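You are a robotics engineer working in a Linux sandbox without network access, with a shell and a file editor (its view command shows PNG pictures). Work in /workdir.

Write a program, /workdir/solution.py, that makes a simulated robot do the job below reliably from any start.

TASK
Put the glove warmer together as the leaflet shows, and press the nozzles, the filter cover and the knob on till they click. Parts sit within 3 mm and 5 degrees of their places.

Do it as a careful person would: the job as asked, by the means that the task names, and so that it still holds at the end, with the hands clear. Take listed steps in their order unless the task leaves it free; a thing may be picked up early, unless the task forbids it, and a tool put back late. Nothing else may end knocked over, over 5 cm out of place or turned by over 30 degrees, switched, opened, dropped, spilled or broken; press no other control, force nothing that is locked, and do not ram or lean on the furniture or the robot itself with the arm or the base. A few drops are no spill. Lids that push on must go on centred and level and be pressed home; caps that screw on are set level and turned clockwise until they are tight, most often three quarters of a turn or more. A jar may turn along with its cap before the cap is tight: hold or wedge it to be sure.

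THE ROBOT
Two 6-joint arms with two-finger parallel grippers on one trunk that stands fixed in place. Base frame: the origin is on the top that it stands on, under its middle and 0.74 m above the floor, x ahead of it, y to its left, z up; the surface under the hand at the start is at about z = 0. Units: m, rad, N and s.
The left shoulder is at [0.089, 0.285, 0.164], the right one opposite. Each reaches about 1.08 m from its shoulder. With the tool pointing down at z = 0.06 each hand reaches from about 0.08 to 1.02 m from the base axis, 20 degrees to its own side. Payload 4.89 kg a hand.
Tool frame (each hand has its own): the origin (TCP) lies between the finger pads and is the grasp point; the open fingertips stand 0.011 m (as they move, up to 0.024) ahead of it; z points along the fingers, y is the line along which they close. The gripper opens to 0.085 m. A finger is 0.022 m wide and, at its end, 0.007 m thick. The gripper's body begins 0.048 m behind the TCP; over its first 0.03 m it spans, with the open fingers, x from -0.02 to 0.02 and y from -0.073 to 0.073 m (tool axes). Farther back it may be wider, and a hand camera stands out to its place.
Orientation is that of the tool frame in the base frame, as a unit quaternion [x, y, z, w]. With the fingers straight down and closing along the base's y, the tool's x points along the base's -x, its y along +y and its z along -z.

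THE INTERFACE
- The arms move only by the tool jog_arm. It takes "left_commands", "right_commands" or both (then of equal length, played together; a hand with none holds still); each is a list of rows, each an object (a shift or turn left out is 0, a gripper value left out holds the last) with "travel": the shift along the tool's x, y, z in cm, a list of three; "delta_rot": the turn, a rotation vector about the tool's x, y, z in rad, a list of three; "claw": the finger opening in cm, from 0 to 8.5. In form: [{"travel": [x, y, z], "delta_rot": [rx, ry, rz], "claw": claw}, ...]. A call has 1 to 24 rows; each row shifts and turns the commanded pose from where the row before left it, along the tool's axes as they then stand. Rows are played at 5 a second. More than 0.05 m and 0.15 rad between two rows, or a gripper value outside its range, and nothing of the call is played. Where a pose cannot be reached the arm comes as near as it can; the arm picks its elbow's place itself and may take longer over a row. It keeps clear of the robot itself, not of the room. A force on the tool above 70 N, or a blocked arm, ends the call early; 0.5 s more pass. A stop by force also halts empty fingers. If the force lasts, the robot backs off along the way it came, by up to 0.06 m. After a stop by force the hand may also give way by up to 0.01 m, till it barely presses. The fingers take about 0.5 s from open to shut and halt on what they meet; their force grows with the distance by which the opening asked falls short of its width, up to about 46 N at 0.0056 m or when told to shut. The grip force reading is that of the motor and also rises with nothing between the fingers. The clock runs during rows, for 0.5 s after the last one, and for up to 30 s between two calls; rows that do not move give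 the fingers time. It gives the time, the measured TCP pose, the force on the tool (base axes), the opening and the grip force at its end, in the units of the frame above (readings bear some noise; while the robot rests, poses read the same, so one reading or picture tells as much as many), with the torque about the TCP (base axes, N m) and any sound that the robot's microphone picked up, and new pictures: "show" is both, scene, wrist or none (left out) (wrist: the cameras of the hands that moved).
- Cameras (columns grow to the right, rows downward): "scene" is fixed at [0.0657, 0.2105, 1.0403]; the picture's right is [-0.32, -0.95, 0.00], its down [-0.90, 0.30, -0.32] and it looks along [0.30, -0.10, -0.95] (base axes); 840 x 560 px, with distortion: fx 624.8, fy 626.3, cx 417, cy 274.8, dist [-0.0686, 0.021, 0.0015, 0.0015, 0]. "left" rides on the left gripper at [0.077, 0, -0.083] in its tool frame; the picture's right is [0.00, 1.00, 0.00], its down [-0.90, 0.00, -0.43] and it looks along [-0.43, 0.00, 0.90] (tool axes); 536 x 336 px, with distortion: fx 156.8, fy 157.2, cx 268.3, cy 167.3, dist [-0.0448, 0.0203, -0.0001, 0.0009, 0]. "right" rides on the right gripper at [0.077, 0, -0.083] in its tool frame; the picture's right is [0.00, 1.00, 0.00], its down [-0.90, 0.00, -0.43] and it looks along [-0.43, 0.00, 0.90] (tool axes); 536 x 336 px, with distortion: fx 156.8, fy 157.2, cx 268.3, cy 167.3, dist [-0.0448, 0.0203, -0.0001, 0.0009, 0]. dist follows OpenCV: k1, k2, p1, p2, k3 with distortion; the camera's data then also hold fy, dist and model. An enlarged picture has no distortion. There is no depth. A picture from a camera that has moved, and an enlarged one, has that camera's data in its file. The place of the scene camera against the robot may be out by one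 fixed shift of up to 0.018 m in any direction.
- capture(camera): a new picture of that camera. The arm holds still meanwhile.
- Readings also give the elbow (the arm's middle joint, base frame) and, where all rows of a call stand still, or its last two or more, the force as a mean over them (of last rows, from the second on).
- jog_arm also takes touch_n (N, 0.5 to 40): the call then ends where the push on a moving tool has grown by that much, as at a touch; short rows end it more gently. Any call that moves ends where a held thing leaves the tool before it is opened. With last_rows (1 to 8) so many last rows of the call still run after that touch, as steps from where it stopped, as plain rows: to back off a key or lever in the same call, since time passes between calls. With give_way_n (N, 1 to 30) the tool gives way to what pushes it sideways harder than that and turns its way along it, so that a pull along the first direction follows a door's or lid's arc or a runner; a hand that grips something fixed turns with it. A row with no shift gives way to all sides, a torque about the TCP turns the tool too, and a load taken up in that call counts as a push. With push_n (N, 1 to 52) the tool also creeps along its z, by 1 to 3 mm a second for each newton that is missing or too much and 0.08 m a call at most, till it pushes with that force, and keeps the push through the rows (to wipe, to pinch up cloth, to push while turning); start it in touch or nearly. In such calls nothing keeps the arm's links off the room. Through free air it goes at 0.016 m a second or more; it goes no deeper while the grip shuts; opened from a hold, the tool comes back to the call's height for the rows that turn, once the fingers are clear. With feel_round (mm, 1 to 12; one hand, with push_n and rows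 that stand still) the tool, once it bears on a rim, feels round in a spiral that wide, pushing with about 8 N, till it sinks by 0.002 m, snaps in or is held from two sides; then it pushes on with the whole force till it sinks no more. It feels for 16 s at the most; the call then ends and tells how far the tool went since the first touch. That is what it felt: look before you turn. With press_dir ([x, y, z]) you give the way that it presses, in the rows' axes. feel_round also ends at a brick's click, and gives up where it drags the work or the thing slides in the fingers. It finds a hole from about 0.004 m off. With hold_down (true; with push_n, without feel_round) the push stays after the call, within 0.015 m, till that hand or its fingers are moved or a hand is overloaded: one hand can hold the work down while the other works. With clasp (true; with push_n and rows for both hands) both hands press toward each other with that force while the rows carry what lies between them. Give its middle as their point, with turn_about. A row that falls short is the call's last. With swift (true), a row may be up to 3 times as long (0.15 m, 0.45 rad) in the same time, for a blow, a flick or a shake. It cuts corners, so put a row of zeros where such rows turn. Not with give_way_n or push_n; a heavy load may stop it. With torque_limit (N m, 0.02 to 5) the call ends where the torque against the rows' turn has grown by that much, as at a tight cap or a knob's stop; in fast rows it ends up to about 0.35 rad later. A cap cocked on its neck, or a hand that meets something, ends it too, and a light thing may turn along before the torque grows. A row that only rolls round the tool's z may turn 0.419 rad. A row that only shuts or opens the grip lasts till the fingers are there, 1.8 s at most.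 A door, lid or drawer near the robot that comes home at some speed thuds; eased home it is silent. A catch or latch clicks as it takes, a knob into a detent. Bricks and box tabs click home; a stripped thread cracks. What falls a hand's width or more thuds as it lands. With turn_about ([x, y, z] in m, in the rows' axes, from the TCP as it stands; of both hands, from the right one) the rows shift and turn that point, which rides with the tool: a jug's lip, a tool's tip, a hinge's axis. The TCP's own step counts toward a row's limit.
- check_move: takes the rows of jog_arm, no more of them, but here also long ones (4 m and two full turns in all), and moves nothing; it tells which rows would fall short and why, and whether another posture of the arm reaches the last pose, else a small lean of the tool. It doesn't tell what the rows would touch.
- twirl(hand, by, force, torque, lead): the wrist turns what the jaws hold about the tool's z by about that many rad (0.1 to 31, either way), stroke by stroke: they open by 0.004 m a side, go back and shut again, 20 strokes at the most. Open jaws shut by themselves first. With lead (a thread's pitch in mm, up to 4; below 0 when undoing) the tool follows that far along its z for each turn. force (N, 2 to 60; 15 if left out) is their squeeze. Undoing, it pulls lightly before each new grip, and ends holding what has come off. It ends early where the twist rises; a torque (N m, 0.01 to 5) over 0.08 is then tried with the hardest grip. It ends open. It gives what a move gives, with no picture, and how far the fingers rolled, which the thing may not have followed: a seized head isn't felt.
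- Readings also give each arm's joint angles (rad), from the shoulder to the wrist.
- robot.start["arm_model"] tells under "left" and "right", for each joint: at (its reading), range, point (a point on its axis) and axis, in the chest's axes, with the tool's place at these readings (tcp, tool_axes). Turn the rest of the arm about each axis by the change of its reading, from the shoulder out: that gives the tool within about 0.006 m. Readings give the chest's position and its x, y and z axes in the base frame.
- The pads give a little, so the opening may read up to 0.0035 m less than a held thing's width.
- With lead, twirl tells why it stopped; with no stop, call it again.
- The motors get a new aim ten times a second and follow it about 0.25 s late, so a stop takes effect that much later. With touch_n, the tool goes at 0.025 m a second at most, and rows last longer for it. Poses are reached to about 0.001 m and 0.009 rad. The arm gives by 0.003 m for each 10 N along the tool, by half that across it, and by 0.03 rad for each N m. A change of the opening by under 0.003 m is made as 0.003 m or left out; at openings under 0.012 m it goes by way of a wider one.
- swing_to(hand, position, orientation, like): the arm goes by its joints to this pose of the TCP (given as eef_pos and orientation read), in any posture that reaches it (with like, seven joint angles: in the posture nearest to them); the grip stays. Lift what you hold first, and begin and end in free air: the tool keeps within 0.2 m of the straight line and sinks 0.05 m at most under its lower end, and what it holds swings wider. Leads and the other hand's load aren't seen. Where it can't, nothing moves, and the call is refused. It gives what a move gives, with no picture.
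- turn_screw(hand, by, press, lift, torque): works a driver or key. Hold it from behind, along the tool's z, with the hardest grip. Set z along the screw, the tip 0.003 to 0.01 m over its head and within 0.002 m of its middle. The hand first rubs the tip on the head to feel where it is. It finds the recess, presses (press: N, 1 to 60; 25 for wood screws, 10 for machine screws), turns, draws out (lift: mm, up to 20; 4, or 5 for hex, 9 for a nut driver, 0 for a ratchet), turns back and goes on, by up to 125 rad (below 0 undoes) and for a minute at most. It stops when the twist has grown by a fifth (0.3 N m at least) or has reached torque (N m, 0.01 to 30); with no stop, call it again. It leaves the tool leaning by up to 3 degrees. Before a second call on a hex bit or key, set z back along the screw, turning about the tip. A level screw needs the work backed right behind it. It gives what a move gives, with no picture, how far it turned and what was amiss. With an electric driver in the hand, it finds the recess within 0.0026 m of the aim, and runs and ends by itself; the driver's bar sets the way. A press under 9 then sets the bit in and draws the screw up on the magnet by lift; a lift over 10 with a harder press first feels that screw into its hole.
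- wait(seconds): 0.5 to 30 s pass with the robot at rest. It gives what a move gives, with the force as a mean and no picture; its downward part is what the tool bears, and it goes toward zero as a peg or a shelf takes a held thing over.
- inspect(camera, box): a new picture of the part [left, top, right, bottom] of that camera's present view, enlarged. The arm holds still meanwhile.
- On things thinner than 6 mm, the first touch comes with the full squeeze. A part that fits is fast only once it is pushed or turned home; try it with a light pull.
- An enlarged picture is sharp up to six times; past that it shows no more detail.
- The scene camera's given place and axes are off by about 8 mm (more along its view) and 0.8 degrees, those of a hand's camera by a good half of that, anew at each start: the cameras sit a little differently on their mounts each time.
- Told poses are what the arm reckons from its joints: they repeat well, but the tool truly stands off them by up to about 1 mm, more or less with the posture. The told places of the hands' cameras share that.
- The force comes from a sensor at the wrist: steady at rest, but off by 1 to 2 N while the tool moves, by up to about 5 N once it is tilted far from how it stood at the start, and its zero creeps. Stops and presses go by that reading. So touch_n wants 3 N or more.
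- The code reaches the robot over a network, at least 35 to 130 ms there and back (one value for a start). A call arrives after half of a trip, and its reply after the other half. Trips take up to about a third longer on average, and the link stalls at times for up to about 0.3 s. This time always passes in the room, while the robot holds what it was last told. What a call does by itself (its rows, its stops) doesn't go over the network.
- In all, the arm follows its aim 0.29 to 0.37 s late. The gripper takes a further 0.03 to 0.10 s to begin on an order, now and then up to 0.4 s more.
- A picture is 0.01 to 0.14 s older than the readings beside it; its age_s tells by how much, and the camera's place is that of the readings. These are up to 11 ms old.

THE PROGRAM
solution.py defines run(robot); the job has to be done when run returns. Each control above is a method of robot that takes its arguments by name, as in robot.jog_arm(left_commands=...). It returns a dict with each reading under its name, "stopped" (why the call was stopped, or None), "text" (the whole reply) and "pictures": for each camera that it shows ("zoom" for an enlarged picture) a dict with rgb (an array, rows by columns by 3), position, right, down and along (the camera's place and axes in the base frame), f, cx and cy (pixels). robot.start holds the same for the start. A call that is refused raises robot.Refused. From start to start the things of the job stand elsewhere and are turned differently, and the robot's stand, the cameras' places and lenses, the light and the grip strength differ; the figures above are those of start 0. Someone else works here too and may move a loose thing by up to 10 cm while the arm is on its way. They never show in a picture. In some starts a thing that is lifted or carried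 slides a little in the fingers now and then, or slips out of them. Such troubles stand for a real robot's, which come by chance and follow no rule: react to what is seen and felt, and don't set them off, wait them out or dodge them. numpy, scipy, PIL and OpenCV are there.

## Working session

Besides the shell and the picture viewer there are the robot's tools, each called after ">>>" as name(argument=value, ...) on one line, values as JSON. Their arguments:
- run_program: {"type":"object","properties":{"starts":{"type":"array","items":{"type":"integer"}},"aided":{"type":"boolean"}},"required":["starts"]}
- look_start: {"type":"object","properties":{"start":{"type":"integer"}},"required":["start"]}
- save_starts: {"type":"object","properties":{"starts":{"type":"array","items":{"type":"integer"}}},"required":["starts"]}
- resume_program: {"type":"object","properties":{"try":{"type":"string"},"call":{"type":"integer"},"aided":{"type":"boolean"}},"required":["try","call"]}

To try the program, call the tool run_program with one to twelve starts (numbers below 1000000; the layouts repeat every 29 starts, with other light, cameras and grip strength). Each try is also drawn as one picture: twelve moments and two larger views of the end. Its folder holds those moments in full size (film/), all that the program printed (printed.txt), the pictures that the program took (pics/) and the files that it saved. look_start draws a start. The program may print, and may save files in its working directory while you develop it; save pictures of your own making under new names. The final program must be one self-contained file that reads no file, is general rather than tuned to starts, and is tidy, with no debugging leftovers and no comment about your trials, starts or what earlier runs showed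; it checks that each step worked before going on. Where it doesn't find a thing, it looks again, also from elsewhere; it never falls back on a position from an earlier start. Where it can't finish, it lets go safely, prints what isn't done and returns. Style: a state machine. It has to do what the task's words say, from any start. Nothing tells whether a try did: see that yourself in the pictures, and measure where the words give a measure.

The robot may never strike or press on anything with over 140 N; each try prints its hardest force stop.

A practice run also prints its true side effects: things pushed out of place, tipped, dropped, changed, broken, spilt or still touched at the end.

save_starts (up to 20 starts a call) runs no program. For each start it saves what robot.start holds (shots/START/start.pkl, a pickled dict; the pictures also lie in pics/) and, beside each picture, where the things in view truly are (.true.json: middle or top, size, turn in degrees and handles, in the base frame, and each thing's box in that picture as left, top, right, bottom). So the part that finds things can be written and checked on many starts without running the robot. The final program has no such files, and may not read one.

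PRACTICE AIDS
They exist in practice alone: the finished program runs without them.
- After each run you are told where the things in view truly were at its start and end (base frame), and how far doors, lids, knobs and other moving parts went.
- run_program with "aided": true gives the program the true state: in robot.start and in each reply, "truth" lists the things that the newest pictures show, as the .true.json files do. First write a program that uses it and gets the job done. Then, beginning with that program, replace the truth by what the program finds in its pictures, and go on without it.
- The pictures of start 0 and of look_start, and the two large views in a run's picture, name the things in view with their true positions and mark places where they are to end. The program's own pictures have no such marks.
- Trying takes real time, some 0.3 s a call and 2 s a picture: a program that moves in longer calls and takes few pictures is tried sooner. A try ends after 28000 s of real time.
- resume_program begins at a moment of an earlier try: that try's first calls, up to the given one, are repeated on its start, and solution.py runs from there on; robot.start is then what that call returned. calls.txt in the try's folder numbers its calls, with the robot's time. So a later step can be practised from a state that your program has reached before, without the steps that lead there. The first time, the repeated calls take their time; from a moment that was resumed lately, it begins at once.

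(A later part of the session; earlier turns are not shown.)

```bash
cd /workdir; cat src/p5_eyes.py src/p6_choose.py
```

```text
# ---------------------------------------------------------------------------------------------
# Finding things
# ---------------------------------------------------------------------------------------------
CAMERA_SLACK = (0.005,) * 3 + (0.01,) * 3


def convincing(result, sight=0.2):
    return result.support > 0.45 and result.sight > sight


def surroundings(part, margin):
    return hull_of(part.solid()._replace(margin=margin))


def landmarks(base, spot):
    """Points round the sockets next to a spot on the base, and round the dial if that is the spot."""
    away = norm(vec(*SOCKETS) - spot)
    near = [(*socket, SOCKET_TOP) for socket, distance in zip(SOCKETS, away) if distance <= 1.35 * away.min()]
    return apply(base, np.vstack([circle(12) * 0.03 + centre for centre in near + [(*SHAFT, DECK)] * (spot == SHAFT)]))


class Eyes:
    """Takes pictures with the hand cameras and keeps the world in step with them."""

    def __init__(self, arms, world):
        self.arms, self.world = arms, world
        self.ruled_out = []  # parts that a closer look hasn't confirmed
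        pictures = arms.readings["pictures"]
        self.cameras = {hand: Camera(inverse(arms.tool(hand)) @ told_frame(pictures[hand]), pictures[hand])
                        for hand in HANDS}

    def look(self, hand, points=None):
        """A view that shows the points, or all that the camera sees."""
        self.arms.rest()
        camera = self.cameras[hand]
        box = [0, 0, *camera.lens["rgb"].shape[1::-1]] if points is None else camera.box_around(self.arms.tool(hand), points)
        picture = self.arms.robot.inspect(camera=hand, box=box)["pictures"]["zoom"]
        return View(camera, picture, self.arms.opening(hand),
                    [solid for arm in HANDS for solid in arm_solids(arm, self.arms.joints(arm))])

    def fit_base(self, views, base, spot, slack, reach, camera_slack=(0,) * 6):
        shift, twist = slack
        areas = [view.open_area(self.world.part_solids() + view.arms) for view in views]
        return fit(views, areas, BASE_SHAPE, base, base @ flat_pose(*spot), (shift, shift, 0, 0, 0, twist), reach, camera_slack)

    def area_for(self, view, part):
        """The part of a view where nothing stands in front of a part."""
        nearer = part.middle + 0.002 * unit(view.eye - part.middle)
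        return view.open_area([solid for solid in self.world.solids([part]) + view.arms
                               if distance_to_solid(solid, nearer) < distance_to_solid(solid, part.middle)])

    def fit_part(self, views, part, pivot, slack, reach, sunk=-1):
        areas = [self.area_for(view, part) for view in views]
        return fit(views, areas, SHAPES[part.kind]._replace(sunk=sunk), part.frame, pivot, slack, reach)

    def fit_resting(self, views, part, reach):
        """Fits a part that can only shift and turn on what it rests on."""
        sunk = part.step.mouth - part.step.seat if part.step else CUP_TOP if part.kind in TUBES and part.upright else -1
        twist = 0 if part.upright and part.kind is not TRAY else 0.15
        return self.fit_part(views, part, pose(part.middle), (reach, reach, 0, 0, 0, twist), reach, sunk)

    def locate(self, hand, part, reach=0.008):
        """Looks closely at a resting part; returns how far it is from where it was, or None if it isn't there."""
        result = self.fit_resting([self.look(hand, surroundings(part, reach))], part, reach)
        if not convincing(result):
            return None
        was, part.frame = part.middle, result.frame
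        return norm(part.middle - was)

    def locate_held(self, hand, part):
        """Looks how a part lies between the pads, where it can only slide and tilt; False if it isn't there."""
        view = self.look(hand, surroundings(part, 0.008))
        pads = apply(view.tool, (fingertip(2 * part.kind.radius) - 0.008) * EZ)
        across = unit(np.cross(view.tool[:3, 1], part.axis))
        pivot = pose(pads, np.column_stack([across, np.cross(part.axis, across), part.axis]))
        results = [self.fit_part([view], part, pivot, (0.0005, 0.0005, 0.0001, 0.005, 0.006, 0.005), 0.0024)]
        if results[0].support < 0.7:
            for slack, reach in (((0.0005, 0.0005, 0.005, 0.005, 0.006, 0.005), 0.008), ((0.004, 0.0005, 0.004, 0.003, 0.06, 0.005), 0.008),
                                 ((0.01, 0.0005, 0.01, 0.003, 0.15, 0.005), 0.018)):
                results.append(self.fit_part([view], part, pivot, slack, reach))
        result = results[np.argmax([result.support * min(result.sight, results[0].sight) * 0.88 ** i for i, result in enumerate(results)])]
        if convincing(result):
            part.frame = result.frame
        return convincing(result)

    def locate_place(self, hand, step):
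        """Where the foot of the part in this hand has to go, or None if the base isn't where it was."""
        world = self.world
        if step.kind in NOZZLES:
            tube = next(part for part in world.parts if part.step and part.kind in TUBES and part.step.spot == step.spot)
            neck = tube.foot + (tube.kind.height - NECK) * tube.axis
            view = self.look(hand, neck + box_corners(*[(-0.025, 0.025)] * 3))
            result = self.fit_part([view], tube, pose(neck), (0.002, 0.002, 0, 0, 0, 0), 0.005, tube.kind.height - 0.04)
            if not convincing(result):
                return None
            tube.frame = result.frame
            return shifted(tube.frame, (tube.kind.height - NECK) * EZ)
        view = self.look(hand, landmarks(world.base, step.spot))
        result = self.fit_base([view], world.base, step.spot, (0.002, 0.003), 0.005)
        if not convincing(result, 0.04):
            return None
        world.move_base(result.frame)
        return world.place_of(step)

    def is_gone(self, view, part):
        """Whether the view plainly shows something else where a part should be."""
        pixels = view.project(apply(part.frame, box_corners(*[np.linspace(-0.6, 0.6, 5) * part.kind.radius] * 2,
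                                                            np.linspace(0.3, 0.8, 4) * part.kind.height)))[0]
        seen = view.sample(self.area_for(view, part), pixels) > 0.99
        return (seen.mean() > 0.5 and view.sample(view.mask(part.kind.colour), pixels)[seen].mean() < 0.25
                and not convincing(self.fit_resting([view], part, 0.006)))

    def base_is_gone(self, view):
        result = self.fit_base([view], self.world.base, (0, 0), (0.003, 0.01), 0.006)
        return result.sight > 0.15 and result.support < 0.3

    def follow_base(self, views):
        """Finds a base that has been moved; False if the views don't show it."""
        base = self.find_base(views)
        if base is not None:
            self.world.move_base(base)
        return base is not None

    def find_base(self, views, camera_slack=(0,) * 6):
        table = TableMap(views, [view.open_area(view.arms) for view in views])
        for frame, _ in table.search(base_cues(), np.radians(np.arange(0, 360, 4)), 1, 0.05, 0.5):
            result = self.fit_base(views, frame, (0, 0), (0.01, 0.05), 0.012, camera_slack)
            if convincing(result):
                return result.frame
        return None

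    def find_leaflet(self, views):
        areas = [view.open_area(view.arms) for view in views]
        for frame, _ in TableMap(views, areas).search(leaflet_cues(), np.radians(np.arange(-130, -49, 2)), 1, 0.05, 0.35):
            return fit(views, areas, LEAFLET_SHAPE, frame, frame, (0.01, 0.01, 0, 0, 0, 0.03), 0.012).frame
        return None

    def find_parts(self, views):
        """Adds the missing parts to the world as far as the views show them, the tall ones first."""
        world = self.world
        known = FIXTURES + world.part_solids() + world.socket_solids() + [world.leaflet_solid()]
        table = TableMap(views, [view.open_area(known + view.arms) for view in views])
        for kind in sorted(set(world.missing()), key=lambda kind: (-kind.height, kind.name)):
            attitude = pose((0, 0, CUP_FLOOR if kind in TUBES else 0))
            headings = np.radians(np.arange(0, 180, 10)) if kind is TRAY else [0]
            doubtful = []
            for frame, _ in table.search(part_cues(Part(kind, attitude)), headings, 16, 0.03, 0.2):
                if self.may_be(Part(kind, frame @ attitude)):
                    result = self.fit_resting(views, Part(kind, frame @ attitude), 0.01)
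                    if result.support > 0.8 and convincing(result) and self.may_be(Part(kind, result.frame)):
                        world.add(Part(kind, result.frame))
                    elif convincing(result):
                        doubtful.append(result)
            for result in sorted(doubtful, key=lambda result: -result.support):
                if self.may_be(Part(kind, result.frame)):
                    world.add(Part(kind, result.frame))

    def may_be(self, part):
        """Whether such a part is missing and might be there."""
        return part.kind in self.world.missing() and self.world.has_room(part) and not any(
            other.kind is part.kind and norm(other.middle - part.middle) < 0.008 and other.axis @ part.axis > 0.9
            for other in self.ruled_out)


# ---------------------------------------------------------------------------------------------
# Choosing grips and viewpoints
# ---------------------------------------------------------------------------------------------
PARK = {hand: backward(hand, pose(place, tool_axes(np.pi)))[0][0]
        for hand, place in zip(HANDS, ((0.7, 0.42, 0.42), (0.45, -0.5, 0.35)))}
HEADINGS = np.radians(np.arange(0, 360, 10))
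LEANS = np.radians((0, 10, -10, 20, -20, 30, -30, 40, -40, 50, 60, 70))
AMPLE = 0.012  # more clearance than this makes a grip no better
JOINT_COST = 0.15  # for each radian that the joints have to go
PICK_PLAY, PUT_PLAY = 0.018, 0.010  # how much wider than the part the fingers open
# pick: the tool in the part's frame. A move without a step sets the part aside, at `place`.
Move = namedtuple("Move", "cost hand part step place pick")


def grasp_of(kind, lean):
    """The tool in a part's frame, with the part's axis running across the pads."""
    axes = tool_axes(0, lean)
    inset = min(PAD_HALF_WIDTH / max(abs(np.tan(lean)), 1e-6), 0.012)
    height = kind.reach + inset * np.cos(lean) + PAD_HALF_WIDTH * abs(np.sin(lean))
    return pose(height * EZ - (fingertip(2 * kind.radius) - inset) * axes[:, 2], axes)


def like_grasps(kind, grasp):
    """A grasp turned about the part's axis in all the ways that leave the part looking the same."""
    return np.array([flat_pose(0, 0, 0, heading) @ grasp for heading in ((0, np.pi) if kind is TRAY else HEADINGS)])


def lifted(tools, by):
    result = np.array(tools)
    result[..., 2, 3] += by
    return result


def clear_above(tools, part):
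    """The tools raised till the fingers are over the part, and over all that is low and loose."""
    fingertips = placed_balls(tools.reshape(-1, 4, 4), hand_balls(2 * part.kind.radius)[:4])[0][..., 2].min(1)
    return lifted(tools, np.squeeze(max(surroundings(part, 0.018)[:, 2].max(), 0.078) - fingertips))


def lookout(tool, step):
    """The pose, above and behind the one that seats a part, from which the camera sees the place."""
    rise = 0.03 + (step.mouth - step.seat if step else 0)
    back = (0.025 + 0.045 * max(tool[2, 0], 0)) * unit(tool[:3, 0] * (1, 1, 0))
    return shifted(tool, rise * EZ - back)


def grip_on(kind, held):
    balls = part_balls(kind)
    return Grip(2 * kind.radius, np.column_stack([apply(held, balls[:, :3]), balls[:, 3]]))


class Planner:
    def __init__(self, world):
        self.world = world
        self.shunned = {hand: [] for hand in HANDS}  # postures at which something went wrong

    def space(self, hand, without=(), floor=0.0):
        return Space(hand, self.world.solids(without), PARK[OTHER[hand]], floor)

    def stroke_costs(self, space, lows, highs, opening):
        """The postures at the lower ends of straight strokes, and how poor each stroke is (inf if blocked)."""
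        joints, free = space.room_at(lows, Grip(opening))
        for share in (1, 0.65, 0.3):
            open_ones = free > -0.002
            between = lows + share * (highs - lows)
            free[open_ones] = np.minimum(free[open_ones], space.room_at(between[open_ones], Grip(opening))[1])
        costs = np.where(free > -0.002, 100 * np.maximum(AMPLE - free, 0) + 0.1 * np.abs(joints[:, 5]), np.inf)
        for shunned in self.shunned[space.hand]:
            costs += 2 * np.exp(-(norm(joints - shunned) / 0.5) ** 2)
        return joints, costs

    def put_costs(self, space, kind, step, place, grasps):
        puts = place @ grasps
        joints, costs = self.stroke_costs(space, puts, clear_above(puts, Part(kind, place)), 2 * kind.radius + PUT_PLAY)
        lookouts = np.array([lookout(put, step) for put in puts])
        costs[space.room_at(lookouts, grip_on(kind, inverse(grasps[0])))[1] < 0.003] = np.inf
        if step and kind not in NOZZLES:
            marks = landmarks(self.world.base, step.spot)
            costs += [0.8 * (apply(inverse(tool), marks)[:, 0] < -0.005).mean() for tool in lookouts]
        return joints, costs

    def move_to(self, part, step, place, without=()):
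        """The best way to bring a part to a place, or None."""
        kind, best = part.kind, None
        spaces = [self.space(hand, [part, *without]) for hand in HANDS]
        for lean in LEANS:
            handicap = abs(lean) * (1.5 if step and step.clicks else 0.7)
            if best and best.cost < handicap + 0.4:
                break
            grasps = like_grasps(kind, grasp_of(kind, lean))
            picks = part.frame @ grasps
            for space in spaces:
                here, pick_costs = self.stroke_costs(space, picks, clear_above(picks, part), 2 * kind.radius + PICK_PLAY)
                if np.isinf(pick_costs).all():
                    continue
                there, put_costs = self.put_costs(space, kind, step, place, grasps)
                costs = handicap + pick_costs[:, None] + put_costs + JOINT_COST * np.abs(here[:, None] - there).sum(2)
                if costs.min() < (best.cost if best else np.inf):
                    best = Move(costs.min(), space.hand, part, step, place, grasps[costs.min(1).argmin()])
        return best

    def put_for(self, move, held, joints):
        """The best tool pose to bring a held part to its place, from the posture `joints`, or None."""
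        place = self.world.place_of(move.step) if move.step else move.place
        grasps = like_grasps(move.part.kind, inverse(held))
        there, costs = self.put_costs(self.space(move.hand, [move.part]), move.part.kind, move.step, place, grasps)
        costs += JOINT_COST * np.abs(there - joints).sum(1)
        return place @ grasps[costs.argmin()] if np.isfinite(costs).any() else None

    def top_press(self, part, joints):
        """The best hand and tool pose to press on a part's top with shut fingers, or None."""
        top, choices = part.foot + part.kind.height * EZ, []
        for hand in HANDS:
            for lean in np.radians((0, 15, -15)):
                tools = np.array([pose(top - fingertip(0) * axes[:, 2], axes)
                                  for axes in (tool_axes(heading, lean) for heading in HEADINGS)])
                there, costs = self.stroke_costs(self.space(hand, [part]), tools, lifted(tools, 0.04), 0)
                costs += 4 * abs(lean) + JOINT_COST * np.abs(there - joints[hand]).sum(1)
                choices.append((costs.min(), hand, tools[costs.argmin()]))
        cost, hand, tool = min(choices, key=lambda choice: choice[0])
        return (hand, tool) if np.isfinite(cost) else None

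    def free_places(self, part):
        """Empty places on the table, the nearest first."""
        spots = box_corners(np.arange(0.22, 0.56, 0.04), np.arange(-0.3, 0.56, 0.04), (0.03,))
        room = np.min([distance_to_solid(solid, spots) for solid in self.world.solids()], 0)
        spots = spots[room > part.solid().half[0] + 0.05]
        return [flat_pose(x, y) for x, y, _ in spots[np.argsort(norm(spots - part.foot))]]

    def move_aside(self, part):
        return next(filter(None, (self.move_to(part, None, place) for place in self.free_places(part)[:18:3])), None)

    def place_aside(self, move, held, joints):
        """An empty place on the table where the part in hand can be put down, or None."""
        return next((place for place in self.free_places(move.part)[:24]
                     if self.put_for(move._replace(step=None, place=place), held, joints) is not None), None)

    def move_for(self, step):
        """The move that does a step or, where there is none, one that makes room for it."""
        place, loose, fitting = self.world.place_of(step), self.world.loose(), self.world.loose(step.kind)
        moves = list(filter(None, (self.move_to(part, step, place) for part in fitting)))
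        if moves:
            return min(moves, key=lambda move: move.cost)
        for part in fitting:
            for other in sorted(loose, key=lambda other: norm(other.middle - part.middle))[1:4]:
                move = self.move_to(part, step, place, [other]) and self.move_aside(other)
                if move:
                    return move
        return next(filter(None, map(self.move_aside, fitting)), None)

    def viewpoint(self, hand, grip, target, distance, heading, lean, floor):
        """A clear posture, as near as may be to the heading and lean, that has the target ahead of the camera."""
        choices = box_corners(HEADINGS, np.radians(np.arange(-20, 61, 10)), (0,))[:, :2]
        tools = [pose(target - axes @ (distance * EZ + CAMERA_IN_TOOL[:3, 3]), axes)
                 for axes in (tool_axes(*choice) for choice in choices)]
        joints, free = self.space(hand, floor=floor).room_at(tools, grip)
        costs = 0.5 * np.abs(wrap(choices[:, 0] - np.radians(heading))) + np.abs(choices[:, 1] - np.radians(lean))
        return joints[np.where(free > 0.015, costs, np.inf).argmin()] if free.max() > 0.015 else None
```

```bash
cd /workdir; cat src/p7_job.py
```

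```text
# ---------------------------------------------------------------------------------------------
# The job
# ---------------------------------------------------------------------------------------------
# Views of the table from above all that stands on it: (x, y) looked at, heading and lean in degrees.
OVERVIEW = {"right": (((0.3, -0.24), 230, 0), ((0.3, -0.08), 260, 0), ((0.3, 0.08), 270, 0), ((0.3, 0.26), 240, 20)),
            "left": (((0.3, 0.46), 180, 30), ((0.34, 0.48), 270, 10))}
SECOND_LOOK = {"right": (((0.42, -0.3), 300, 0), ((0.2, -0.2), 160, 0), ((0.4, -0.05), 200, 10), ((0.3, 0.1), 160, 10)),
               "left": (((0.42, 0.5), 290, 0), ((0.25, 0.52), 200, 0), ((0.4, 0.28), 160, 10), ((0.24, 0.25), 180, 0))}
# Views of the base that tell how a camera is mounted: x on the base, distance, heading and lean.
MOUNTING_VIEWS = ((0, 0.27, 180, 10), (0.06, 0.17, 200, 0), (0.05, 0.19, 100, 45), (-0.03, 0.18, 20, 10), (-0.02, 0.2, 280, 40))
OVER_LEAFLET, OVER_TUBES, OVER_BASE = 0.28, 0.17, 0.08
TOUCH, FIRM_TOUCH, PRESS_IN_GRIP, PRESS_ON_TOP = 4, 7, 35, 60  # N
MOST_TROUBLES, MOST_MISHAPS, MOST_PRESSES = 16, 4, 3


class State(Enum):
    WAKE = auto()
    SURVEY = auto()
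    CALIBRATE = auto()
    TAKE_STOCK = auto()
    PLAN = auto()
    SEARCH = auto()
    APPROACH = auto()
    GRASP = auto()
    CARRY = auto()
    ALIGN = auto()
    INSERT = auto()
    PRESS = auto()
    RELEASE = auto()
    VERIFY = auto()
    PRESS_TOP = auto()
    INSPECT = auto()
    RECOVER = auto()
    LET_GO = auto()
    FINISH = auto()
    DONE = auto()


class Job:
    """The state machine: each state is a method that does its share and returns the next state."""

    def __init__(self, robot):
        self.refusal, self.arms, self.world = robot.Refused, Arms(robot), World()
        self.eyes, self.planner = Eyes(self.arms, self.world), Planner(self.world)
        self.overview, self.move = [], None
        self.held = None  # the frame of the part in the tool frame, while it is held
        self.goal = None  # the tool pose that seats it
        self.calibrated = self.base_lost = False
        self.lost_near = None  # where something was last seen before it went missing
        self.sought_in_vain = None  # the kinds that the last search didn't find
        self.troubles = Counter()  # for each step
        self.mishaps = 0  # troubles since the part in hand was picked up
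        self.presses = 0  # presses on its top since it was put in

    def run(self):
        state = State.WAKE
        while state is not State.DONE:
            try:
                state = getattr(self, state.name.lower())()
            except (Trouble, self.refusal) as trouble:
                print(f"{state.name.lower()}: {trouble}")
                self.troubles[self.next_step()] += 1
                self.mishaps += 1
                if state is State.FINISH:
                    state = State.DONE
                else:
                    state = State.RECOVER if self.troubles[self.next_step()] < MOST_TROUBLES else State.FINISH

    # Helpers -----------------------------------------------------------------------------------
    def is_done(self, step):
        part = self.world.part_at(step)
        return part is not None and (part.clicked or not step.clicks)

    def next_step(self):
        return next((step for step in STEPS if not self.is_done(step)), None)

    def forget(self, part):
        self.world.parts.remove(part)
        self.lost_near = part.middle

    def grip_of(self, hand, opening):
        holding = self.held is not None and hand == self.move.hand
        return grip_on(self.move.part.kind, self.held) if holding else Grip(opening)

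    def space(self, hand, floor=0.0):
        carried = [] if self.held is None else [self.move.part]
        return Space(hand, self.world.solids(carried), self.arms.joints(OTHER[hand]), floor)

    def rise(self, hand, height):
        """Lifts a hand straight up by that much, or as far as it has room."""
        tools = np.array([lifted(self.arms.tool(hand), by) for by in np.linspace(0, height, 12)])
        free = self.space(hand).room_at(tools, self.grip_of(hand, self.arms.opening(hand)))[1]
        clear = np.cumprod(free > max(min(free[0], 0) - 0.003, -0.5)).sum()
        if clear > 1:
            self.arms.line(hand, tools[clear - 1], 0.02)

    def go(self, hand, goal, opening=FULL_OPENING, floor=0.0):
        """Takes a hand to a posture by a clear way; empty fingers end at the given opening."""
        arms = self.arms
        grip = self.grip_of(hand, min(opening, arms.opening(hand)))
        if grip.load is None and opening < arms.opening(hand) - 0.003:
            arms.set_opening(hand, opening)
        if np.abs(goal - arms.joints(hand)).max() > 0.01:
            if floor > lowest_point(arms.tool(hand), grip):
                self.rise(hand, floor - lowest_point(arms.tool(hand), grip) + 0.01)
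                floor = min(floor, lowest_point(arms.tool(hand), grip))
            way = self.space(hand, floor).route(arms.joints(hand), goal, grip)
            if way is None:
                self.planner.shunned[hand].append(goal)
                raise NoWay("there is no clear way")
            stopped = arms.travel(hand, way)
            if stopped or np.abs(goal - arms.joints(hand)).max() > 0.1:
                self.planner.shunned[hand].append(goal)
                raise Trouble(stopped or "the arm fell short")
        if grip.load is None and opening > arms.opening(hand) + 0.003:
            arms.set_opening(hand, opening)

    def reach(self, tool, opening=FULL_OPENING):
        self.park(OTHER[self.move.hand])
        self.go(self.move.hand, backward(self.move.hand, tool)[0][0], opening)

    def park(self, hand, floor=0.0):
        self.go(hand, PARK[hand], floor=floor)

    def view_of(self, hand, target, distance, heading, lean, points, floor):
        """A list of the view from a viewpoint, empty if there is no room for it."""
        posture = self.planner.viewpoint(hand, self.grip_of(hand, FULL_OPENING), target, distance, heading, lean, floor)
        if posture is None:
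            return []
        self.park(OTHER[hand], floor)
        try:
            self.go(hand, posture, floor=floor)
        except NoWay:
            return []
        return [self.eyes.look(hand, points)]

    def table_views(self, hand, viewpoints, distance, floor):
        return [view for (x, y), heading, lean in viewpoints for view in self.view_of(
            hand, vec(x, y, 0), distance, heading, lean, box_corners((x - 0.22, x + 0.26), (y - 0.16, y + 0.2), (0,)), floor)]

    def check_base(self, view):
        if self.eyes.base_is_gone(view):
            self.base_lost, self.lost_near = not self.eyes.follow_base([view]), self.world.base[:3, 3]
            raise Trouble("the base has been moved")

    def review(self, view):
        """Checks that all in a view is still where it was."""
        self.check_base(view)
        gone = [part for part in self.world.parts if not part.clicked and self.eyes.is_gone(view, part)]
        for part in gone:
            self.forget(part)
        if gone:
            raise Trouble(f"the {gone[0].kind.name} has been moved")

    def is_holding(self):
        return self.held is not None and self.arms.opening(self.move.hand) > 2 * self.move.part.kind.radius - 0.008

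    def follow_part(self):
        """Checks that the held part is still between the fingers, and notes where it is now."""
        if not self.is_holding():
            raise Trouble(f"the {self.move.part.kind.name} isn't between the fingers")
        self.move.part.frame = self.arms.tool(self.move.hand) @ self.held

    def press_down(self, hand, most, deepest):
        """Presses down, step by step, till it clicks or the force or the depth is reached."""
        arms = self.arms
        start, at_rest = arms.tool(hand), arms.force(hand)
        for _ in range(40):
            push, moved = arms.force(hand) - at_rest, (arms.tool(hand) - start)[:3, 3]
            if arms.clicked or push[2] > most or -moved[2] > deepest:
                break
            sideways = np.clip(0.00005 * push - 0.7 * moved, -0.001, 0.001) * (1, 1, 0)
            aim = shifted(arms.aim[hand], sideways - 0.002 * EZ)
            if arms.follow(hand, [aim] * 2):
                break
            arms.aim[hand] = aim
        return arms.clicked

    # States ------------------------------------------------------------------------------------
    def wake(self):
        for hand in HANDS:
            self.arms.line(hand, lifted(self.arms.aim[hand], max(0.42 - self.arms.aim[hand][2, 3], 0)))
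        for hand in HANDS:
            if np.abs(backward(hand, self.arms.tool(hand))[0][0] - self.arms.joints(hand))[:5].max() > 0.3:
                self.arms.swing(hand, PARK[hand])
        return State.SURVEY

    def survey(self):
        world, self.overview = self.world, []
        for viewpoints in (OVERVIEW["right"], SECOND_LOOK["right"]):
            self.overview += self.table_views("right", viewpoints, 0.42, OVER_LEAFLET)
            world.parts, world.cups = [], []
            world.base, world.leaflet = self.eyes.find_base(self.overview, CAMERA_SLACK), self.eyes.find_leaflet(self.overview)
            if world.base is not None and world.leaflet is not None:
                self.eyes.find_parts(self.overview)
                if not set(TUBES) & set(world.missing()):
                    break
        if world.base is None or world.leaflet is None:
            raise Trouble("the base or the leaflet isn't in sight")
        return State.CALIBRATE

    def calibrate(self):
        world = self.world
        floor = OVER_TUBES if set(TUBES) & set(world.missing()) else OVER_BASE
        for hand, slack in (("right", (0.005, 0.03)), ("left", (0.001, 0.003))):
            camera = self.eyes.cameras[hand]
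            corners = apply(world.base, box_corners((-0.14, 0.14), (-0.065, 0.065), (DECK, SOCKET_TOP)))
            views = [view for x, distance, heading, lean in MOUNTING_VIEWS for view in self.view_of(
                hand, apply(world.base, vec(x, 0, DECK)), distance + floor - OVER_BASE, heading, lean, corners, floor)]
            before = camera.correction
            result = self.eyes.fit_base(views, world.base, (0, 0), slack, 0.016, CAMERA_SLACK) if len(views) > 2 else None
            if result is None or result.support < 0.78:
                camera.correction = before
                raise Trouble("the views of the base don't agree")
            world.move_base(result.frame)
        return State.TAKE_STOCK

    def take_stock(self):
        views = self.overview + self.table_views("left", OVERVIEW["left"][:1], 0.38, OVER_TUBES)
        self.world.parts, self.world.cups, self.calibrated = [], [], True
        self.eyes.find_parts(views)
        return State.PLAN

    def plan(self):
        step, missing = self.next_step(), self.world.missing()
        if step is None:
            return State.INSPECT
        if self.base_lost:
            return State.SEARCH
        if self.held is not None:
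            return State.CARRY
        if self.world.part_at(step):
            return State.PRESS_TOP
        if missing and (missing != self.sought_in_vain or not self.world.loose(step.kind)):
            return State.SEARCH
        self.move = self.planner.move_for(step)
        if self.move is None:
            raise Trouble(f"there is no room to take the {step.kind.name}")
        return State.APPROACH

    def search(self):
        """Looks for what is lost: from where the hand is, then near where it was, then all over the table."""
        def found_in(views):
            self.base_lost = self.base_lost and not (views and self.eyes.follow_base(views))
            if views and not self.base_lost:
                self.eyes.find_parts(views)
            return not self.base_lost and not self.world.missing()

        hands = sorted(HANDS, key=lambda hand: (not self.move or hand != self.move.hand) == (self.held is None))
        floor = OVER_LEAFLET if self.base_lost else OVER_TUBES
        rounds = [(hand, viewpoints[hand]) for viewpoints in (SECOND_LOOK, OVERVIEW) for hand in hands]
        if self.lost_near is not None:
            rounds.insert(0, (hands[0], [(self.lost_near[:2], heading, 10) for heading in (180, 280)]))
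        for hand, viewpoints in rounds:
            if found_in(self.table_views(hand, viewpoints, floor + 0.16, floor)):
                return State.PLAN
        self.sought_in_vain = self.world.missing()
        raise Trouble(f"the {'base' if self.base_lost else self.world.missing()[0].name} isn't in sight")

    def approach(self):
        hand, part = self.move.hand, self.move.part
        self.reach(clear_above(part.frame @ self.move.pick, part), 2 * part.kind.radius + PICK_PLAY)
        self.review(self.eyes.look(hand))
        planned = part.middle
        for _ in range(12):
            moved = self.eyes.locate(hand, part)
            if moved is None:
                self.forget(part)
                self.eyes.ruled_out.append(part)
                raise Trouble(f"the {part.kind.name} isn't where it was")
            if moved < 0.003:
                return State.GRASP if norm(part.middle - planned) < 0.008 else State.PLAN
        raise Trouble(f"the {part.kind.name} doesn't lie still")

    def grasp(self):
        arms, hand, part = self.arms, self.move.hand, self.move.part
        tool = part.frame @ self.move.pick
        above = clear_above(tool, part)
        arms.line(hand, above)
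        stopped = arms.line(hand, tool, 0.005, touch_n=FIRM_TOUCH)
        if stopped and norm((arms.tool(hand) - tool)[:3, 3]) > 0.004:
            self.planner.shunned[hand].append(arms.joints(hand))
            raise Trouble(f"something is in the fingers' way to the {part.kind.name}")
        arms.settle(hand, tool)
        arms.set_opening(hand, 0)
        if abs(arms.opening(hand) - 2 * part.kind.radius) > 0.005:
            arms.set_opening(hand, min(max(2 * part.kind.radius + PICK_PLAY, arms.opening(hand) + PUT_PLAY), FULL_OPENING))
            raise Trouble(f"the fingers haven't taken the {part.kind.name}")
        self.held, self.mishaps = inverse(arms.tool(hand)) @ part.frame, 0
        self.held[1, 3] -= apply(self.held, part.kind.reach * EZ)[1]
        if arms.line(hand, above, 0.012):
            raise Trouble(f"the {part.kind.name} didn't come along")
        return State.CARRY

    def carry(self):
        self.follow_part()
        move = self.move
        put = self.planner.put_for(move, self.held, self.arms.joints(move.hand))
        if put is None:
            raise Trouble(f"there is no room to put the {move.part.kind.name} down")
        self.reach(lookout(put, move.step))
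        return State.ALIGN

    def align(self):
        _, hand, part, step, place, _ = self.move
        self.arms.rest()
        self.follow_part()
        if step:
            place = self.eyes.locate_place(hand, step)
            if place is None:
                self.check_base(self.eyes.look(hand))
                self.planner.shunned[hand].append(self.arms.joints(hand))
                raise Trouble(f"the place of the {part.kind.name} can't be made out")
        if not self.eyes.locate_held(hand, part) and step:
            self.planner.shunned[hand].append(self.arms.joints(hand))
            raise Trouble(f"the {part.kind.name} can't be made out between the fingers")
        self.held = inverse(self.arms.tool(hand)) @ part.frame
        axes = swing_between(part.axis, EZ) @ part.frame[:3, :3]
        if part.kind is TRAY:
            axes = turn(wrap(2 * (heading_of(place[:3, 0]) - heading_of(axes[:, 0]))) / 2 * EZ) @ axes
        self.goal = pose(place[:3, 3], axes) @ inverse(self.held)
        return State.INSERT if np.all(np.less(gap_between(lookout(self.goal, step), self.arms.tool(hand)), (0.015, 0.1))) else State.CARRY

    def insert(self):
        arms, (_, hand, part, step, _, _) = self.arms, self.move
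        depth, proud = (step.mouth - step.seat, step.proud) if step else (0.004, 0.03)
        arms.clicked = False
        arms.line(hand, lifted(self.goal, depth + 0.02), rest=0)
        if not arms.line(hand, lifted(self.goal, depth + 0.004), 0.005, rest=2, touch_n=FIRM_TOUCH):
            arms.settle(hand, lifted(self.goal, depth + 0.004))
        for force in (TOUCH, FIRM_TOUCH):
            touched = arms.line(hand, lifted(self.goal, -0.006 if step else -0.015), 0.002, rest=0, touch_n=force)
            self.follow_part()
            if step and not touched:
                raise Trouble(f"the {part.kind.name} meets nothing")
            if (arms.tool(hand) - self.goal)[2, 3] < proud:
                if step:
                    self.check_base(self.eyes.look(hand))
                return State.PRESS if step and step.clicks else State.RELEASE
        raise Trouble(f"the {part.kind.name} doesn't go in")

    def press(self):
        hand = self.move.hand
        proud = (self.arms.tool(hand) - self.goal)[2, 3]
        self.move.part.clicked = self.press_down(hand, PRESS_IN_GRIP, max(proud, 0) + 0.003)
        self.arms.line(hand, self.arms.tool(hand), 0.003, rest=2)
        return State.RELEASE

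    def release(self):
        _, hand, part, step, _, _ = self.move
        self.arms.set_opening(hand, 2 * part.kind.radius + PUT_PLAY)
        part.frame, part.step, self.held, self.presses = self.goal @ self.held, step, None, 0
        self.arms.line(hand, clear_above(self.goal, part), 0.02)
        return State.VERIFY

    def verify(self):
        _, hand, part, step, _, _ = self.move
        for _ in range(2):
            if self.eyes.locate(hand, part, 0.005) is not None:
                if not step or norm((part.frame - self.world.place_of(step))[:2, 3]) < 0.005:
                    return State.PLAN
            self.rise(hand, 0.03)
        if part.clicked:
            part.frame = self.world.place_of(step)
            return State.PLAN
        self.forget(part)
        raise Trouble(f"the {part.kind.name} isn't where it was put")

    def press_top(self):
        arms, part = self.arms, self.world.part_at(self.next_step())
        self.presses += 1
        choice = self.planner.top_press(part, {hand: arms.joints(hand) for hand in HANDS})
        if choice is None or self.presses > MOST_PRESSES:
            part.step = None
            raise Trouble(f"the {part.kind.name} has to be put on anew")
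        hand, tool = choice
        self.move = Move(0, hand, part, part.step, None, None)
        self.reach(lifted(tool, 0.04), 0)
        arms.clicked = False
        arms.line(hand, lifted(tool, part.step.proud + 0.004), 0.005, rest=2, touch_n=FIRM_TOUCH)
        arms.line(hand, lifted(tool, -0.004), 0.002, rest=0, touch_n=TOUCH)
        part.clicked = self.press_down(hand, PRESS_ON_TOP, (arms.tool(hand) - tool)[2, 3] + 0.005)
        arms.line(hand, lifted(tool, 0.04), 0.01)
        arms.set_opening(hand, 2 * part.kind.radius + PUT_PLAY)
        return State.VERIFY

    def inspect(self):
        for view in self.table_views(self.move.hand, [(self.world.base[:2, 3], 180, 10)], 0.38, OVER_BASE):
            self.review(view)
        return State.FINISH

    def recover(self):
        """Gets the hands clear, and decides what becomes of a part in hand."""
        self.arms.rest()
        if not self.calibrated:
            for hand in HANDS:
                self.park(hand, OVER_LEAFLET)
            return State.SURVEY
        if self.move is None:
            return State.PLAN
        hand, part = self.move.hand, self.move.part
        if self.held is not None and not self.is_holding():
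            part.frame, self.held = self.arms.tool(hand) @ self.held, None
            self.forget(part)
        self.rise(hand, 0.06)
        if self.held is not None and self.mishaps >= MOST_MISHAPS and not self.base_lost:
            place = self.planner.place_aside(self.move, self.held, self.arms.joints(hand))
            if place is None or self.mishaps >= 2 * MOST_MISHAPS:
                return State.LET_GO
            self.move = self.move._replace(step=None, place=place)
        return State.PLAN

    def let_go(self):
        """Lowers the held part on to whatever is under it."""
        arms, hand, part = self.arms, self.move.hand, self.move.part
        above = arms.tool(hand)
        arms.line(hand, lifted(above, -0.01 - lowest_point(above, self.grip_of(hand, 0))), 0.005, touch_n=TOUCH)
        arms.set_opening(hand, 2 * part.kind.radius + PUT_PLAY)
        part.frame, self.held = arms.tool(hand) @ self.held, None
        self.forget(part)
        arms.line(hand, above, 0.02)
        return State.PLAN

    def finish(self):
        undone = [step.kind.name for step in STEPS if not self.is_done(step)]
        print(f"Not done: {', '.join(undone)}." if undone else "The glove warmer is put together.")
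        if self.is_holding():
            self.let_go()
        for hand in HANDS:
            self.park(hand, OVER_BASE)
        return State.DONE


def run(robot):
    Job(robot).run()
```

```bash
cd /workdir; cat ed.py devrun.py pr.sh sn.py build.sh solution.py t1.py; ls runs
```

```text
def sub(path,a,b,cnt=1):
    path=path if '/' in path or '.' in path else __import__('glob').glob(f'/workdir/src/{path}_*.py')[0]
    s=open(path).read(); assert a in s,(path,a); open(path,'w').write(s.replace(a,b,cnt))
def between(path,a,b,new):
    path=path if '/' in path or '.' in path else __import__('glob').glob(f'/workdir/src/{path}_*.py')[0]
    s=open(path).read(); i=s.index(a); j=s.index(b,i+1) if b else len(s); open(path,'w').write(s[:i]+new+s[j:])
"""Development harness: logs states, fits and (if aided) errors against the truth; records replies for replay."""
import re,pickle,time,traceback,sys,importlib
import numpy as np
import main as M
from main import *
KINDS={('air filter',28):FILTER,('filter cover',20):COVER,('timer knob',20):KNOB,('drip tray',20):TRAY,('long tube',154):LONG_TUBE,('short tube',99):SHORT_TUBE,('nozzle',60):ORANGE_NOZZLE,('nozzle',48):TEAL_NOZZLE}
def r1(v,k=1000): return ' '.join(f'{x*k:.1f}' for x in np.ravel(v))
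class Rec:
    def __init__(s,robot): s.r=robot; s.start=robot.start; s.Refused=robot.Refused; s.log=[('start',{},dict(robot.start))]; s.truth=robot.start.get('truth') or []; s.time=0; s.snaps=[]
    def __getattr__(s,name):
        def call(**kw):
            r=getattr(s.r,name)(**kw); s.log.append((name,kw,dict(r)))
            if r.get('pictures') and r.get('truth') is not None: s.truth=r['truth']
            s.time=r.get('time',s.time)
            if r.get('heard') or r.get('stopped') and 'as much as was asked' not in r['stopped']: print('   >>',len(s.log)-1,s.time,r.get('stopped'),r.get('heard'))
            return r
        return call
class End(BaseException): pass
class Replay:
    class Refused(Exception): pass
    def __init__(s,log): s.log=log; s.start=log[0][2]; s.i=0
    def __getattr__(s,name):
        def call(**kw):
            s.i+=1
            if s.i>=len(s.log) or s.log[s.i][0]!=name: raise End(f'replay ends at {s.i}')
            return s.log[s.i][2]
        return call
def instrument(job,rec,keep=None):
    e=job.eyes; fp,fb,lk=e.fit_part,e.fit_base,e.look
    def look(*a):
        v=lk(*a); v.truth=rec.truth; v.call=len(rec.log)-1; w=job.world; m=job.move
        rec.snaps.append(dict(call=v.call,hand=a[0],caller=[f.name for f in traceback.extract_stack()[-4:-1]],corr=v.camera.correction,table=v.camera.table,base=w.base,leaflet=w.leaflet,cups=list(w.cups),
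            parts=[(p.kind.name,p.frame,STEPS.index(p.step) if p.step else None,p.clicked) for p in w.parts],part=w.parts.index(m.part) if m and m.part in w.parts else None,step=STEPS.index(m.step) if m and m.step else None,held=job.held))
        return v
    def fit_part(views,part,pivot,slack,reach,sunk=-1):
        f=fp(views,part,pivot,slack,reach,sunk); p=Part(part.kind,f.frame); v=views[-1]
        T=[t for u in views for t in u.truth if t['name'] in part.kind.name]; t=min(T,key=lambda t:norm(t['centre']-p.middle)) if T else None
        if keep is not None: keep.append((v.call,views,SHAPES[part.kind]._replace(sunk=sunk),part.frame,f))
        if len(views)==1 or .35<f.support<.6: print(f'    #{v.call} {part.kind.name} sup {f.support:.2f} sight {f.sight:.2f} moved {r1(pivot[:3,:3].T@(p.middle-part.middle))} tilt {np.degrees(np.arccos(min(1,p.axis[2]))):.1f}'+(f' | err {r1(p.middle-t["centre"])} tilt {t["tilt"]}' if t else ''))
        return f
    def fit_base(views,base,spot,*a):
        f=fb(views,base,spot,*a); v=views[-1]; T=[t for t in v.truth if t['name']=='warmer base']; s=vec(*spot,0)
        if keep is not None: keep.append((v.call,views,BASE_SHAPE,base,f))
        print(f'    #{v.call} base({len(views)}) sup {f.support:.2f} sight {f.sight:.2f} moved {r1((apply(f.frame,s)-apply(base,s))[:2])} yaw {np.degrees(heading_of(f.frame[:3,0])):.2f}'+(f' | err {r1(f.frame[:2,3]-T[0]["centre"][:2])} yaw {T[0]["yaw"]}' if T else '')+(f' cam {r1(v.camera.correction[:3,3])} {r1(rotvec_of(v.camera.correction[:3,:3]),57.3)}' if len(views)>1 else ''))
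        return f
    e.look,e.fit_part,e.fit_base=look,fit_part,fit_base
    def wrap(name):
        f=getattr(job,name)
        def g():
            n=len(rec.log); t=time.process_time(); out=f(); m=job.move; a=job.arms; x=''
            if name=='plan' and out is State.APPROACH: x=f'== {m.part.kind.name} {m.hand} cost {m.cost:.1f} lean {np.degrees(np.arcsin(m.pick[2,0])):.0f} pick {np.degrees(heading_of((m.part.frame@m.pick)[:3,0])):.0f} at {m.part.foot.round(3)} {"" if m.step else "ASIDE"}'
            if name=='grasp' and m: x=f'gap {a.opening(m.hand)}'
            if name in('insert','press'): x=f'off {r1((a.tool(m.hand)-job.goal)[:3,3])} rot {r1(rotvec_of(a.tool(m.hand)[:3,:3]@job.goal[:3,:3].T),57.3)} F {a.force(m.hand).round(1)} -> {out.name}'
            if x or name not in('approach','carry','align','release','verify') or time.process_time()-t>3: print(f'{name} [{n}-{len(rec.log)-1}] t={rec.time} cpu {time.process_time()-t:.1f} {x}')
            return out
        setattr(job,name,g)
    for s in State:
        if hasattr(job,s.name.lower()): wrap(s.name.lower())
    pd=job.press_down
    def press_down(hand,*a):
        n=len(rec.log); out=pd(hand,*a); R=[r for _,_,r in rec.log[n-2:] if hand+'_eef_pos' in r]; p0=np.array(R[0][hand+'_eef_pos'])
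        k=max(range(len(R)),key=lambda i:R[i][hand+'_force'][2]); print('    peak',R[k][hand+'_force'],'at',r1(R[k][hand+'_eef_pos']-p0),'end',r1(R[-1][hand+'_eef_pos']-p0),len(R),out); return out
    job.press_down=press_down
def run(robot):
    rec=Rec(robot); job=Job(rec); instrument(job,rec)
    import contextlib
    with open('log.txt','w') as f, contextlib.redirect_stdout(f):
        try: job.run()
        except Exception: print(traceback.format_exc()[-1500:])
    pickle.dump(rec.log,open('log.pkl','wb')); pickle.dump(rec.snaps,open('snaps.pkl','wb'))
    print(''.join([l for l in open('log.txt') if re.match(r'[a-z_]+: |Not done|The glove|\w*Error',l)][-6:])[-500:])
def replay(run,keep=None):
    import glob
    rec=Rec(Replay(pickle.load(open(glob.glob(f'/workdir/runs/{run}*/log.pkl')[0],'rb')))); job=Job(rec); instrument(job,rec,keep)
    try: job.run()
    except End as e: print(e)
    return job,rec
#!/bin/bash
for d in /workdir/runs/$1*; do echo "##### $d"; grep -v '^\s*$' $d/log.txt | if [ -n "$2" ]; then grep -E "$2"; else cat; fi; done
"""Rebuilds eyes/world/view from the snapshots of a run, for offline vision tests."""
from devrun import *
from dv import draw
import glob,types
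BYNAME={s.kind.name:s.kind for s in STEPS}
class Run:
    def __init__(s,name):
        s.dir=glob.glob(f'/workdir/runs/{name}')[0]; s.name=s.dir.split('/')[-1]; s.log=pickle.load(open(s.dir+'/log.pkl','rb')); s.snaps=pickle.load(open(s.dir+'/snaps.pkl','rb'))
    def at(s,call):
        sn=next(x for x in s.snaps if x['call']==call); rb=types.SimpleNamespace(start=s.log[0][2]); arms=Arms(rb); w=World(sn['base'],sn['leaflet'],list(sn['cups']),[Part(BYNAME[k],f.copy(),None if i is None else STEPS[i],c) for k,f,i,c in sn['parts']])
        e=Eyes(arms,w); h=sn['hand']; e.cameras[h].correction=sn['corr']; e.cameras[h].table=sn['table']; arms.readings=s.log[call-1][2]
        v=View(e.cameras[h],s.log[call][2]['pictures']['zoom'],arms.opening(h),[x for a in HANDS for x in arm_solids(a,arms.joints(a))]); v.truth=s.log[call][2].get('truth') or []
        e.look=lambda *a:v
        return types.SimpleNamespace(eyes=e,world=w,view=v,hand=h,part=None if sn['part'] is None else w.parts[sn['part']],step=None if sn['step'] is None else STEPS[sn['step']],held=sn['held'],call=call,arms=arms)
    def calls(s,caller): return [x['call'] for x in s.snaps if caller in x['caller']]
def truth_of(x,part):
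    T=[t for t in x.view.truth if t['name'] in part.kind.name]
    return min(T,key=lambda t:norm(t['centre']-part.middle)) if T else None
def sheet(ims,cols=3,w=600,out='/workdir/w/o.png'):
    ims=[cv2.resize(i,(w,int(w*336/536))) for i in ims]
    while len(ims)%cols: ims.append(0*ims[0])
    cv2.imwrite(out,np.vstack([np.hstack(ims[i:i+cols]) for i in range(0,len(ims),cols)]))
def label(im,t): cv2.putText(im,t,(5,20),0,.6,(0,255,255),2); return im
#!/bin/bash
cd /workdir; cat src/p[0-9]*.py > main.py
import sys
sys.path.insert(0,'/workdir')
from devrun import run
import json,pickle,time
from main import *
KINDS={('air filter',28):FILTER,('filter cover',20):COVER,('timer knob',20):KNOB,('drip tray',20):TRAY,('long tube',154):LONG_TUBE,('short tube',99):SHORT_TUBE,('nozzle',60):ORANGE_NOZZLE,('nozzle',48):TEAL_NOZZLE}
def world_of(things):
    w=World()
    for t in things:
        c=t['centre'];yaw=np.radians(t['yaw'])
        if t['name']=='warmer base': w.base=flat_pose(c[0],c[1],0,yaw)
        elif t['name']=='leaflet':
            if yaw<0: w.leaflet=flat_pose(c[0],c[1],0,yaw)@flat_pose(0,-.0965)
        else:
            k=KINDS.get((t['name'],round(t['size'][2]*1000)))
            if k: 
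                w.parts.append(Part(k,flat_pose(c[0],c[1],t['foot_top_z'][0],yaw)))
                if k in TUBES: w.cups.append(tuple(c[:2]))
    return w
def start_things(s):
    th={}
    for c in ['scene','left','right']:
        for t in json.load(open(f'/workdir/shots/{s}/pics/000_{c}.true.json'))['things']:
            th[(t['name'],tuple(t['centre']))]=t
    return list(th.values())
def grasp(kind,heading,lean):
    tip=fingertip(2*kind.radius)
    h=kind.reach+tip*np.cos(lean)+.011*abs(np.sin(lean))
    return pose((0,0,h),tool_axes(heading,lean))
if __name__=='__main__':
  park={h:backward(h,pose(vec(.7,.42,.42)*MIRROR[h],tool_axes(np.pi)))[0] for h in HANDS}
  print(park)
  H=np.radians(np.arange(0,360,10))
  for s in range(29):
    w=world_of(start_things(s))
    for name,part in [('filter',[p for p in w.parts if p.kind is FILTER]),('short',sorted([p for p in w.parts if p.kind is SHORT_TUBE],key=lambda p:p.foot[0]))]:
        if not part: continue
        part=part[0]
        if name=='short': w.parts=[p for p in w.parts if p.kind not in TUBES+(FILTER,COVER)]
        out=''
        for hand in HANDS:
            sp=Space(hand,w.solids(part),park[OTHER[hand]])
            out+=' '+hand
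            for lean in (0,15,30,40,50,60):
                T=[part.frame@grasp(part.kind,h,np.radians(lean)) for h in H]
                g=Grip(2*part.kind.radius+.02)
                f=np.minimum(sp.room_at(T,g,part.solid())[1],sp.room_at([shifted(t,.04*EZ) for t in T],g)[1])
                out+=f' {max(-99,f.max()*1000):3.0f}@{np.degrees(H[f.argmax()]):3.0f}'
        print(s,name.ljust(6),out)
003_start1
004_start4
005_start4
006_start4
007_start7
008_start19
009_start4
010_start19
010_start20
010_start4
010_start8
011_start4
012_start4
013_start0
013_start1
013_start2
013_start3
013_start5
013_start6
014_start27
014_start8
015_start17
015_start4
016_start17
016_start4
017_start17
017_start4
018_start0
018_start17
018_start4
018_start9
019_start0
019_start17
020_start30
020_start31
020_start32
020_start34
020_start36
020_start37
020_start39
020_start40
020_start41
020_start42
```

```bash
cd /workdir; grep -n -B14 -A22 "didn't come along" runs/020_start30/log.txt | cut -c1-220; echo; grep -n -B6 -A6 "no clear way" runs/020_start30/log.txt | cut -c1-220; ls runs/020_start30 runs/020_start30/film
```

```text
15-take_stock [51-54] t=98.0 cpu 2.0 
16-plan [55-54] t=98.0 cpu 0.7 == air filter left cost 1.5 lean 20 pick 140 at [0.287 0.517 0.   ] 
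17-    #58 base(1) sup 0.00 sight 0.00 moved 0.0 0.0 yaw -81.92 | err -1.2 0.2 yaw -82.0
18-    #60 air filter sup 1.00 sight 1.00 moved -0.0 0.3 0.0 tilt 0.0 | err -1.4 0.2 0.0 tilt 0
19-grasp [61-64] t=114.5 cpu 0.0 gap 0.0456
20-    #68 base(1) sup 0.90 sight 0.48 moved 0.2 0.1 yaw -81.92 | err -1.0 0.3 yaw -82.0
21-    #70 air filter sup 0.98 sight 0.75 moved 1.4 -0.7 -0.0 tilt 0.3 | err -0.8 0.1 -0.6 tilt 0
22-    #75 base(1) sup 0.82 sight 0.55 moved 0.2 -0.0 yaw -81.99 | err -0.8 0.3 yaw -82.0
23-insert [71-75] t=128.5 cpu 0.1 off 0.2 -0.1 0.1 rot 0.0 -0.1 0.1 F [0.7 0.6 0.9] -> RELEASE
24-    #79 air filter sup 0.96 sight 1.00 moved 0.2 -0.3 0.0 tilt 0.0 | err -0.9 -0.5 -0.0 tilt 0
25-plan [80-79] t=132.3 cpu 0.6 == filter cover left cost 1.8 lean 10 pick 120 at [0.383 0.51  0.   ] 
26-    #83 base(1) sup 0.00 sight 0.00 moved 0.0 0.0 yaw -81.92 | err -1.0 0.3 yaw -82.0
27-    #85 filter cover sup 1.00 sight 1.00 moved 0.6 -0.3 0.0 tilt 0.0 | err -0.2 0.2 0.0 tilt 0
28-   >> 89 149.4 stopped in row 7 (left hand): the held thing left the tool; the commanded pose is now the measured one None
29:grasp: the filter cover didn't come along
30-recover [90-91] t=152.2 cpu 0.0 
31-plan [92-91] t=152.2 cpu 0.0 
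32-search [92-99] t=164.0 cpu 0.5 
33-plan [100-99] t=164.0 cpu 0.6 == filter cover left cost 1.8 lean 10 pick 120 at [0.377 0.518 0.   ] 
34-    #103 base(1) sup 0.00 sight 0.00 moved 0.0 0.0 yaw -81.92 | err -1.0 0.3 yaw -82.0
35-    #105 filter cover sup 0.99 sight 1.00 moved 0.5 -0.3 0.0 tilt 0.0 | err -1.1 0.2 0.0 tilt 0
36-grasp [106-109] t=182.2 cpu 0.0 gap 0.0554
37-    #113 base(1) sup 0.93 sight 0.48 moved 0.0 -0.2 yaw -81.90 | err -1.0 0.1 yaw -82.0
38-    #115 filter cover sup 0.84 sight 0.89 moved -0.9 -0.7 -0.2 tilt 0.9 | err 0.3 1.5 2.5 tilt 0
39-    #120 base(1) sup 0.82 sight 0.56 moved -0.1 0.5 yaw -81.92 | err -1.1 0.6 yaw -82.0
40-insert [116-120] t=197.1 cpu 0.1 off 0.4 -0.4 3.9 rot -0.2 -0.1 -0.1 F [0.4 0.1 0.8] -> PRESS
41-   >> 124 201.6 None snap
42-    peak [-1.2, 8.5, 20.4] at 0.2 1.9 -1.4 end 0.2 1.9 -1.4 5 True
43-press [121-125] t=203.3 cpu 0.0 off 0.6 1.7 2.4 rot 0.2 -0.1 -0.1 F [0.2 0.  0.7] -> RELEASE
44-    #129 filter cover sup 1.00 sight 1.00 moved -0.4 0.2 0.0 tilt 0.0 | err -0.6 -0.2 -0.0 tilt 0
45-plan [130-129] t=206.9 cpu 1.6 == timer knob right cost 1.6 lean 0 pick -130 at [ 0.404 -0.222  0.   ] 
46-    #135 base(1) sup 1.00 sight 0.29 moved 2.2 0.4 yaw -82.52 | err 1.2 0.5 yaw -82.0
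47-    #137 timer knob sup 0.92 sight 1.00 moved -0.3 0.3 0.0 tilt 0.0 | err 0.0 1.0 0.0 tilt 0
48-grasp [138-142] t=231.3 cpu 0.0 gap 0.0316
49-    #146 base(1) sup 0.99 sight 0.45 moved 0.8 1.6 yaw -81.90 | err -0.1 1.7 yaw -82.0
50-    #148 timer knob sup 0.83 sight 0.67 moved -0.2 -0.3 -0.1 tilt 0.3 | err 0.4 0.8 0.3 tilt 0
51-    #155 base(1) sup 1.00 sight 0.25 moved 0.2 -0.2 yaw -81.93 | err 0.0 1.5 yaw -82.0

64-    #181 drip tray sup 0.00 sight 1.00 moved 0.0 0.0 0.0 tilt 0.0 | err -6.7 80.1 0.0 tilt 0
65-approach: the drip tray has been moved
66-recover [182-183] t=287.6 cpu 0.0 
67-plan [184-183] t=287.6 cpu 0.0 
68-search [184-191] t=300.0 cpu 0.7 
69-plan [192-191] t=300.0 cpu 0.2 == drip tray left cost 2.8 lean 50 pick 87 at [ 0.397 -0.175  0.   ] 
70:approach: there is no clear way
71-recover [193-194] t=314.7 cpu 0.0 
72-plan [195-194] t=314.7 cpu 0.2 == drip tray right cost 2.9 lean 50 pick 87 at [ 0.397 -0.175  0.   ] 
73-    #200 base(1) sup 0.96 sight 0.47 moved -0.7 0.4 yaw -81.74 | err -0.9 2.1 yaw -82.0
74-    #202 drip tray sup 1.00 sight 1.00 moved 2.2 2.1 0.0 tilt 0.0 | err 0.6 1.4 0.0 tilt 0
75-    #204 drip tray sup 1.00 sight 1.00 moved 0.0 -0.0 0.0 tilt 0.0 | err 0.7 1.3 0.0 tilt 0
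76-grasp [205-211] t=341.9 cpu 0.0 gap 0.0499
runs/020_start30:
calls.txt
film
film.png
log.pkl
log.txt
pics
printed.txt
snaps.pkl
solution.py

runs/020_start30/film:
00_0s.png
01_28s.png
02_69s.png
03_94s.png
04_137s.png
05_172s.png
06_241s.png
07_299s.png
08_413s.png
09_514s.png
10_672s.png
11_711s.png
```

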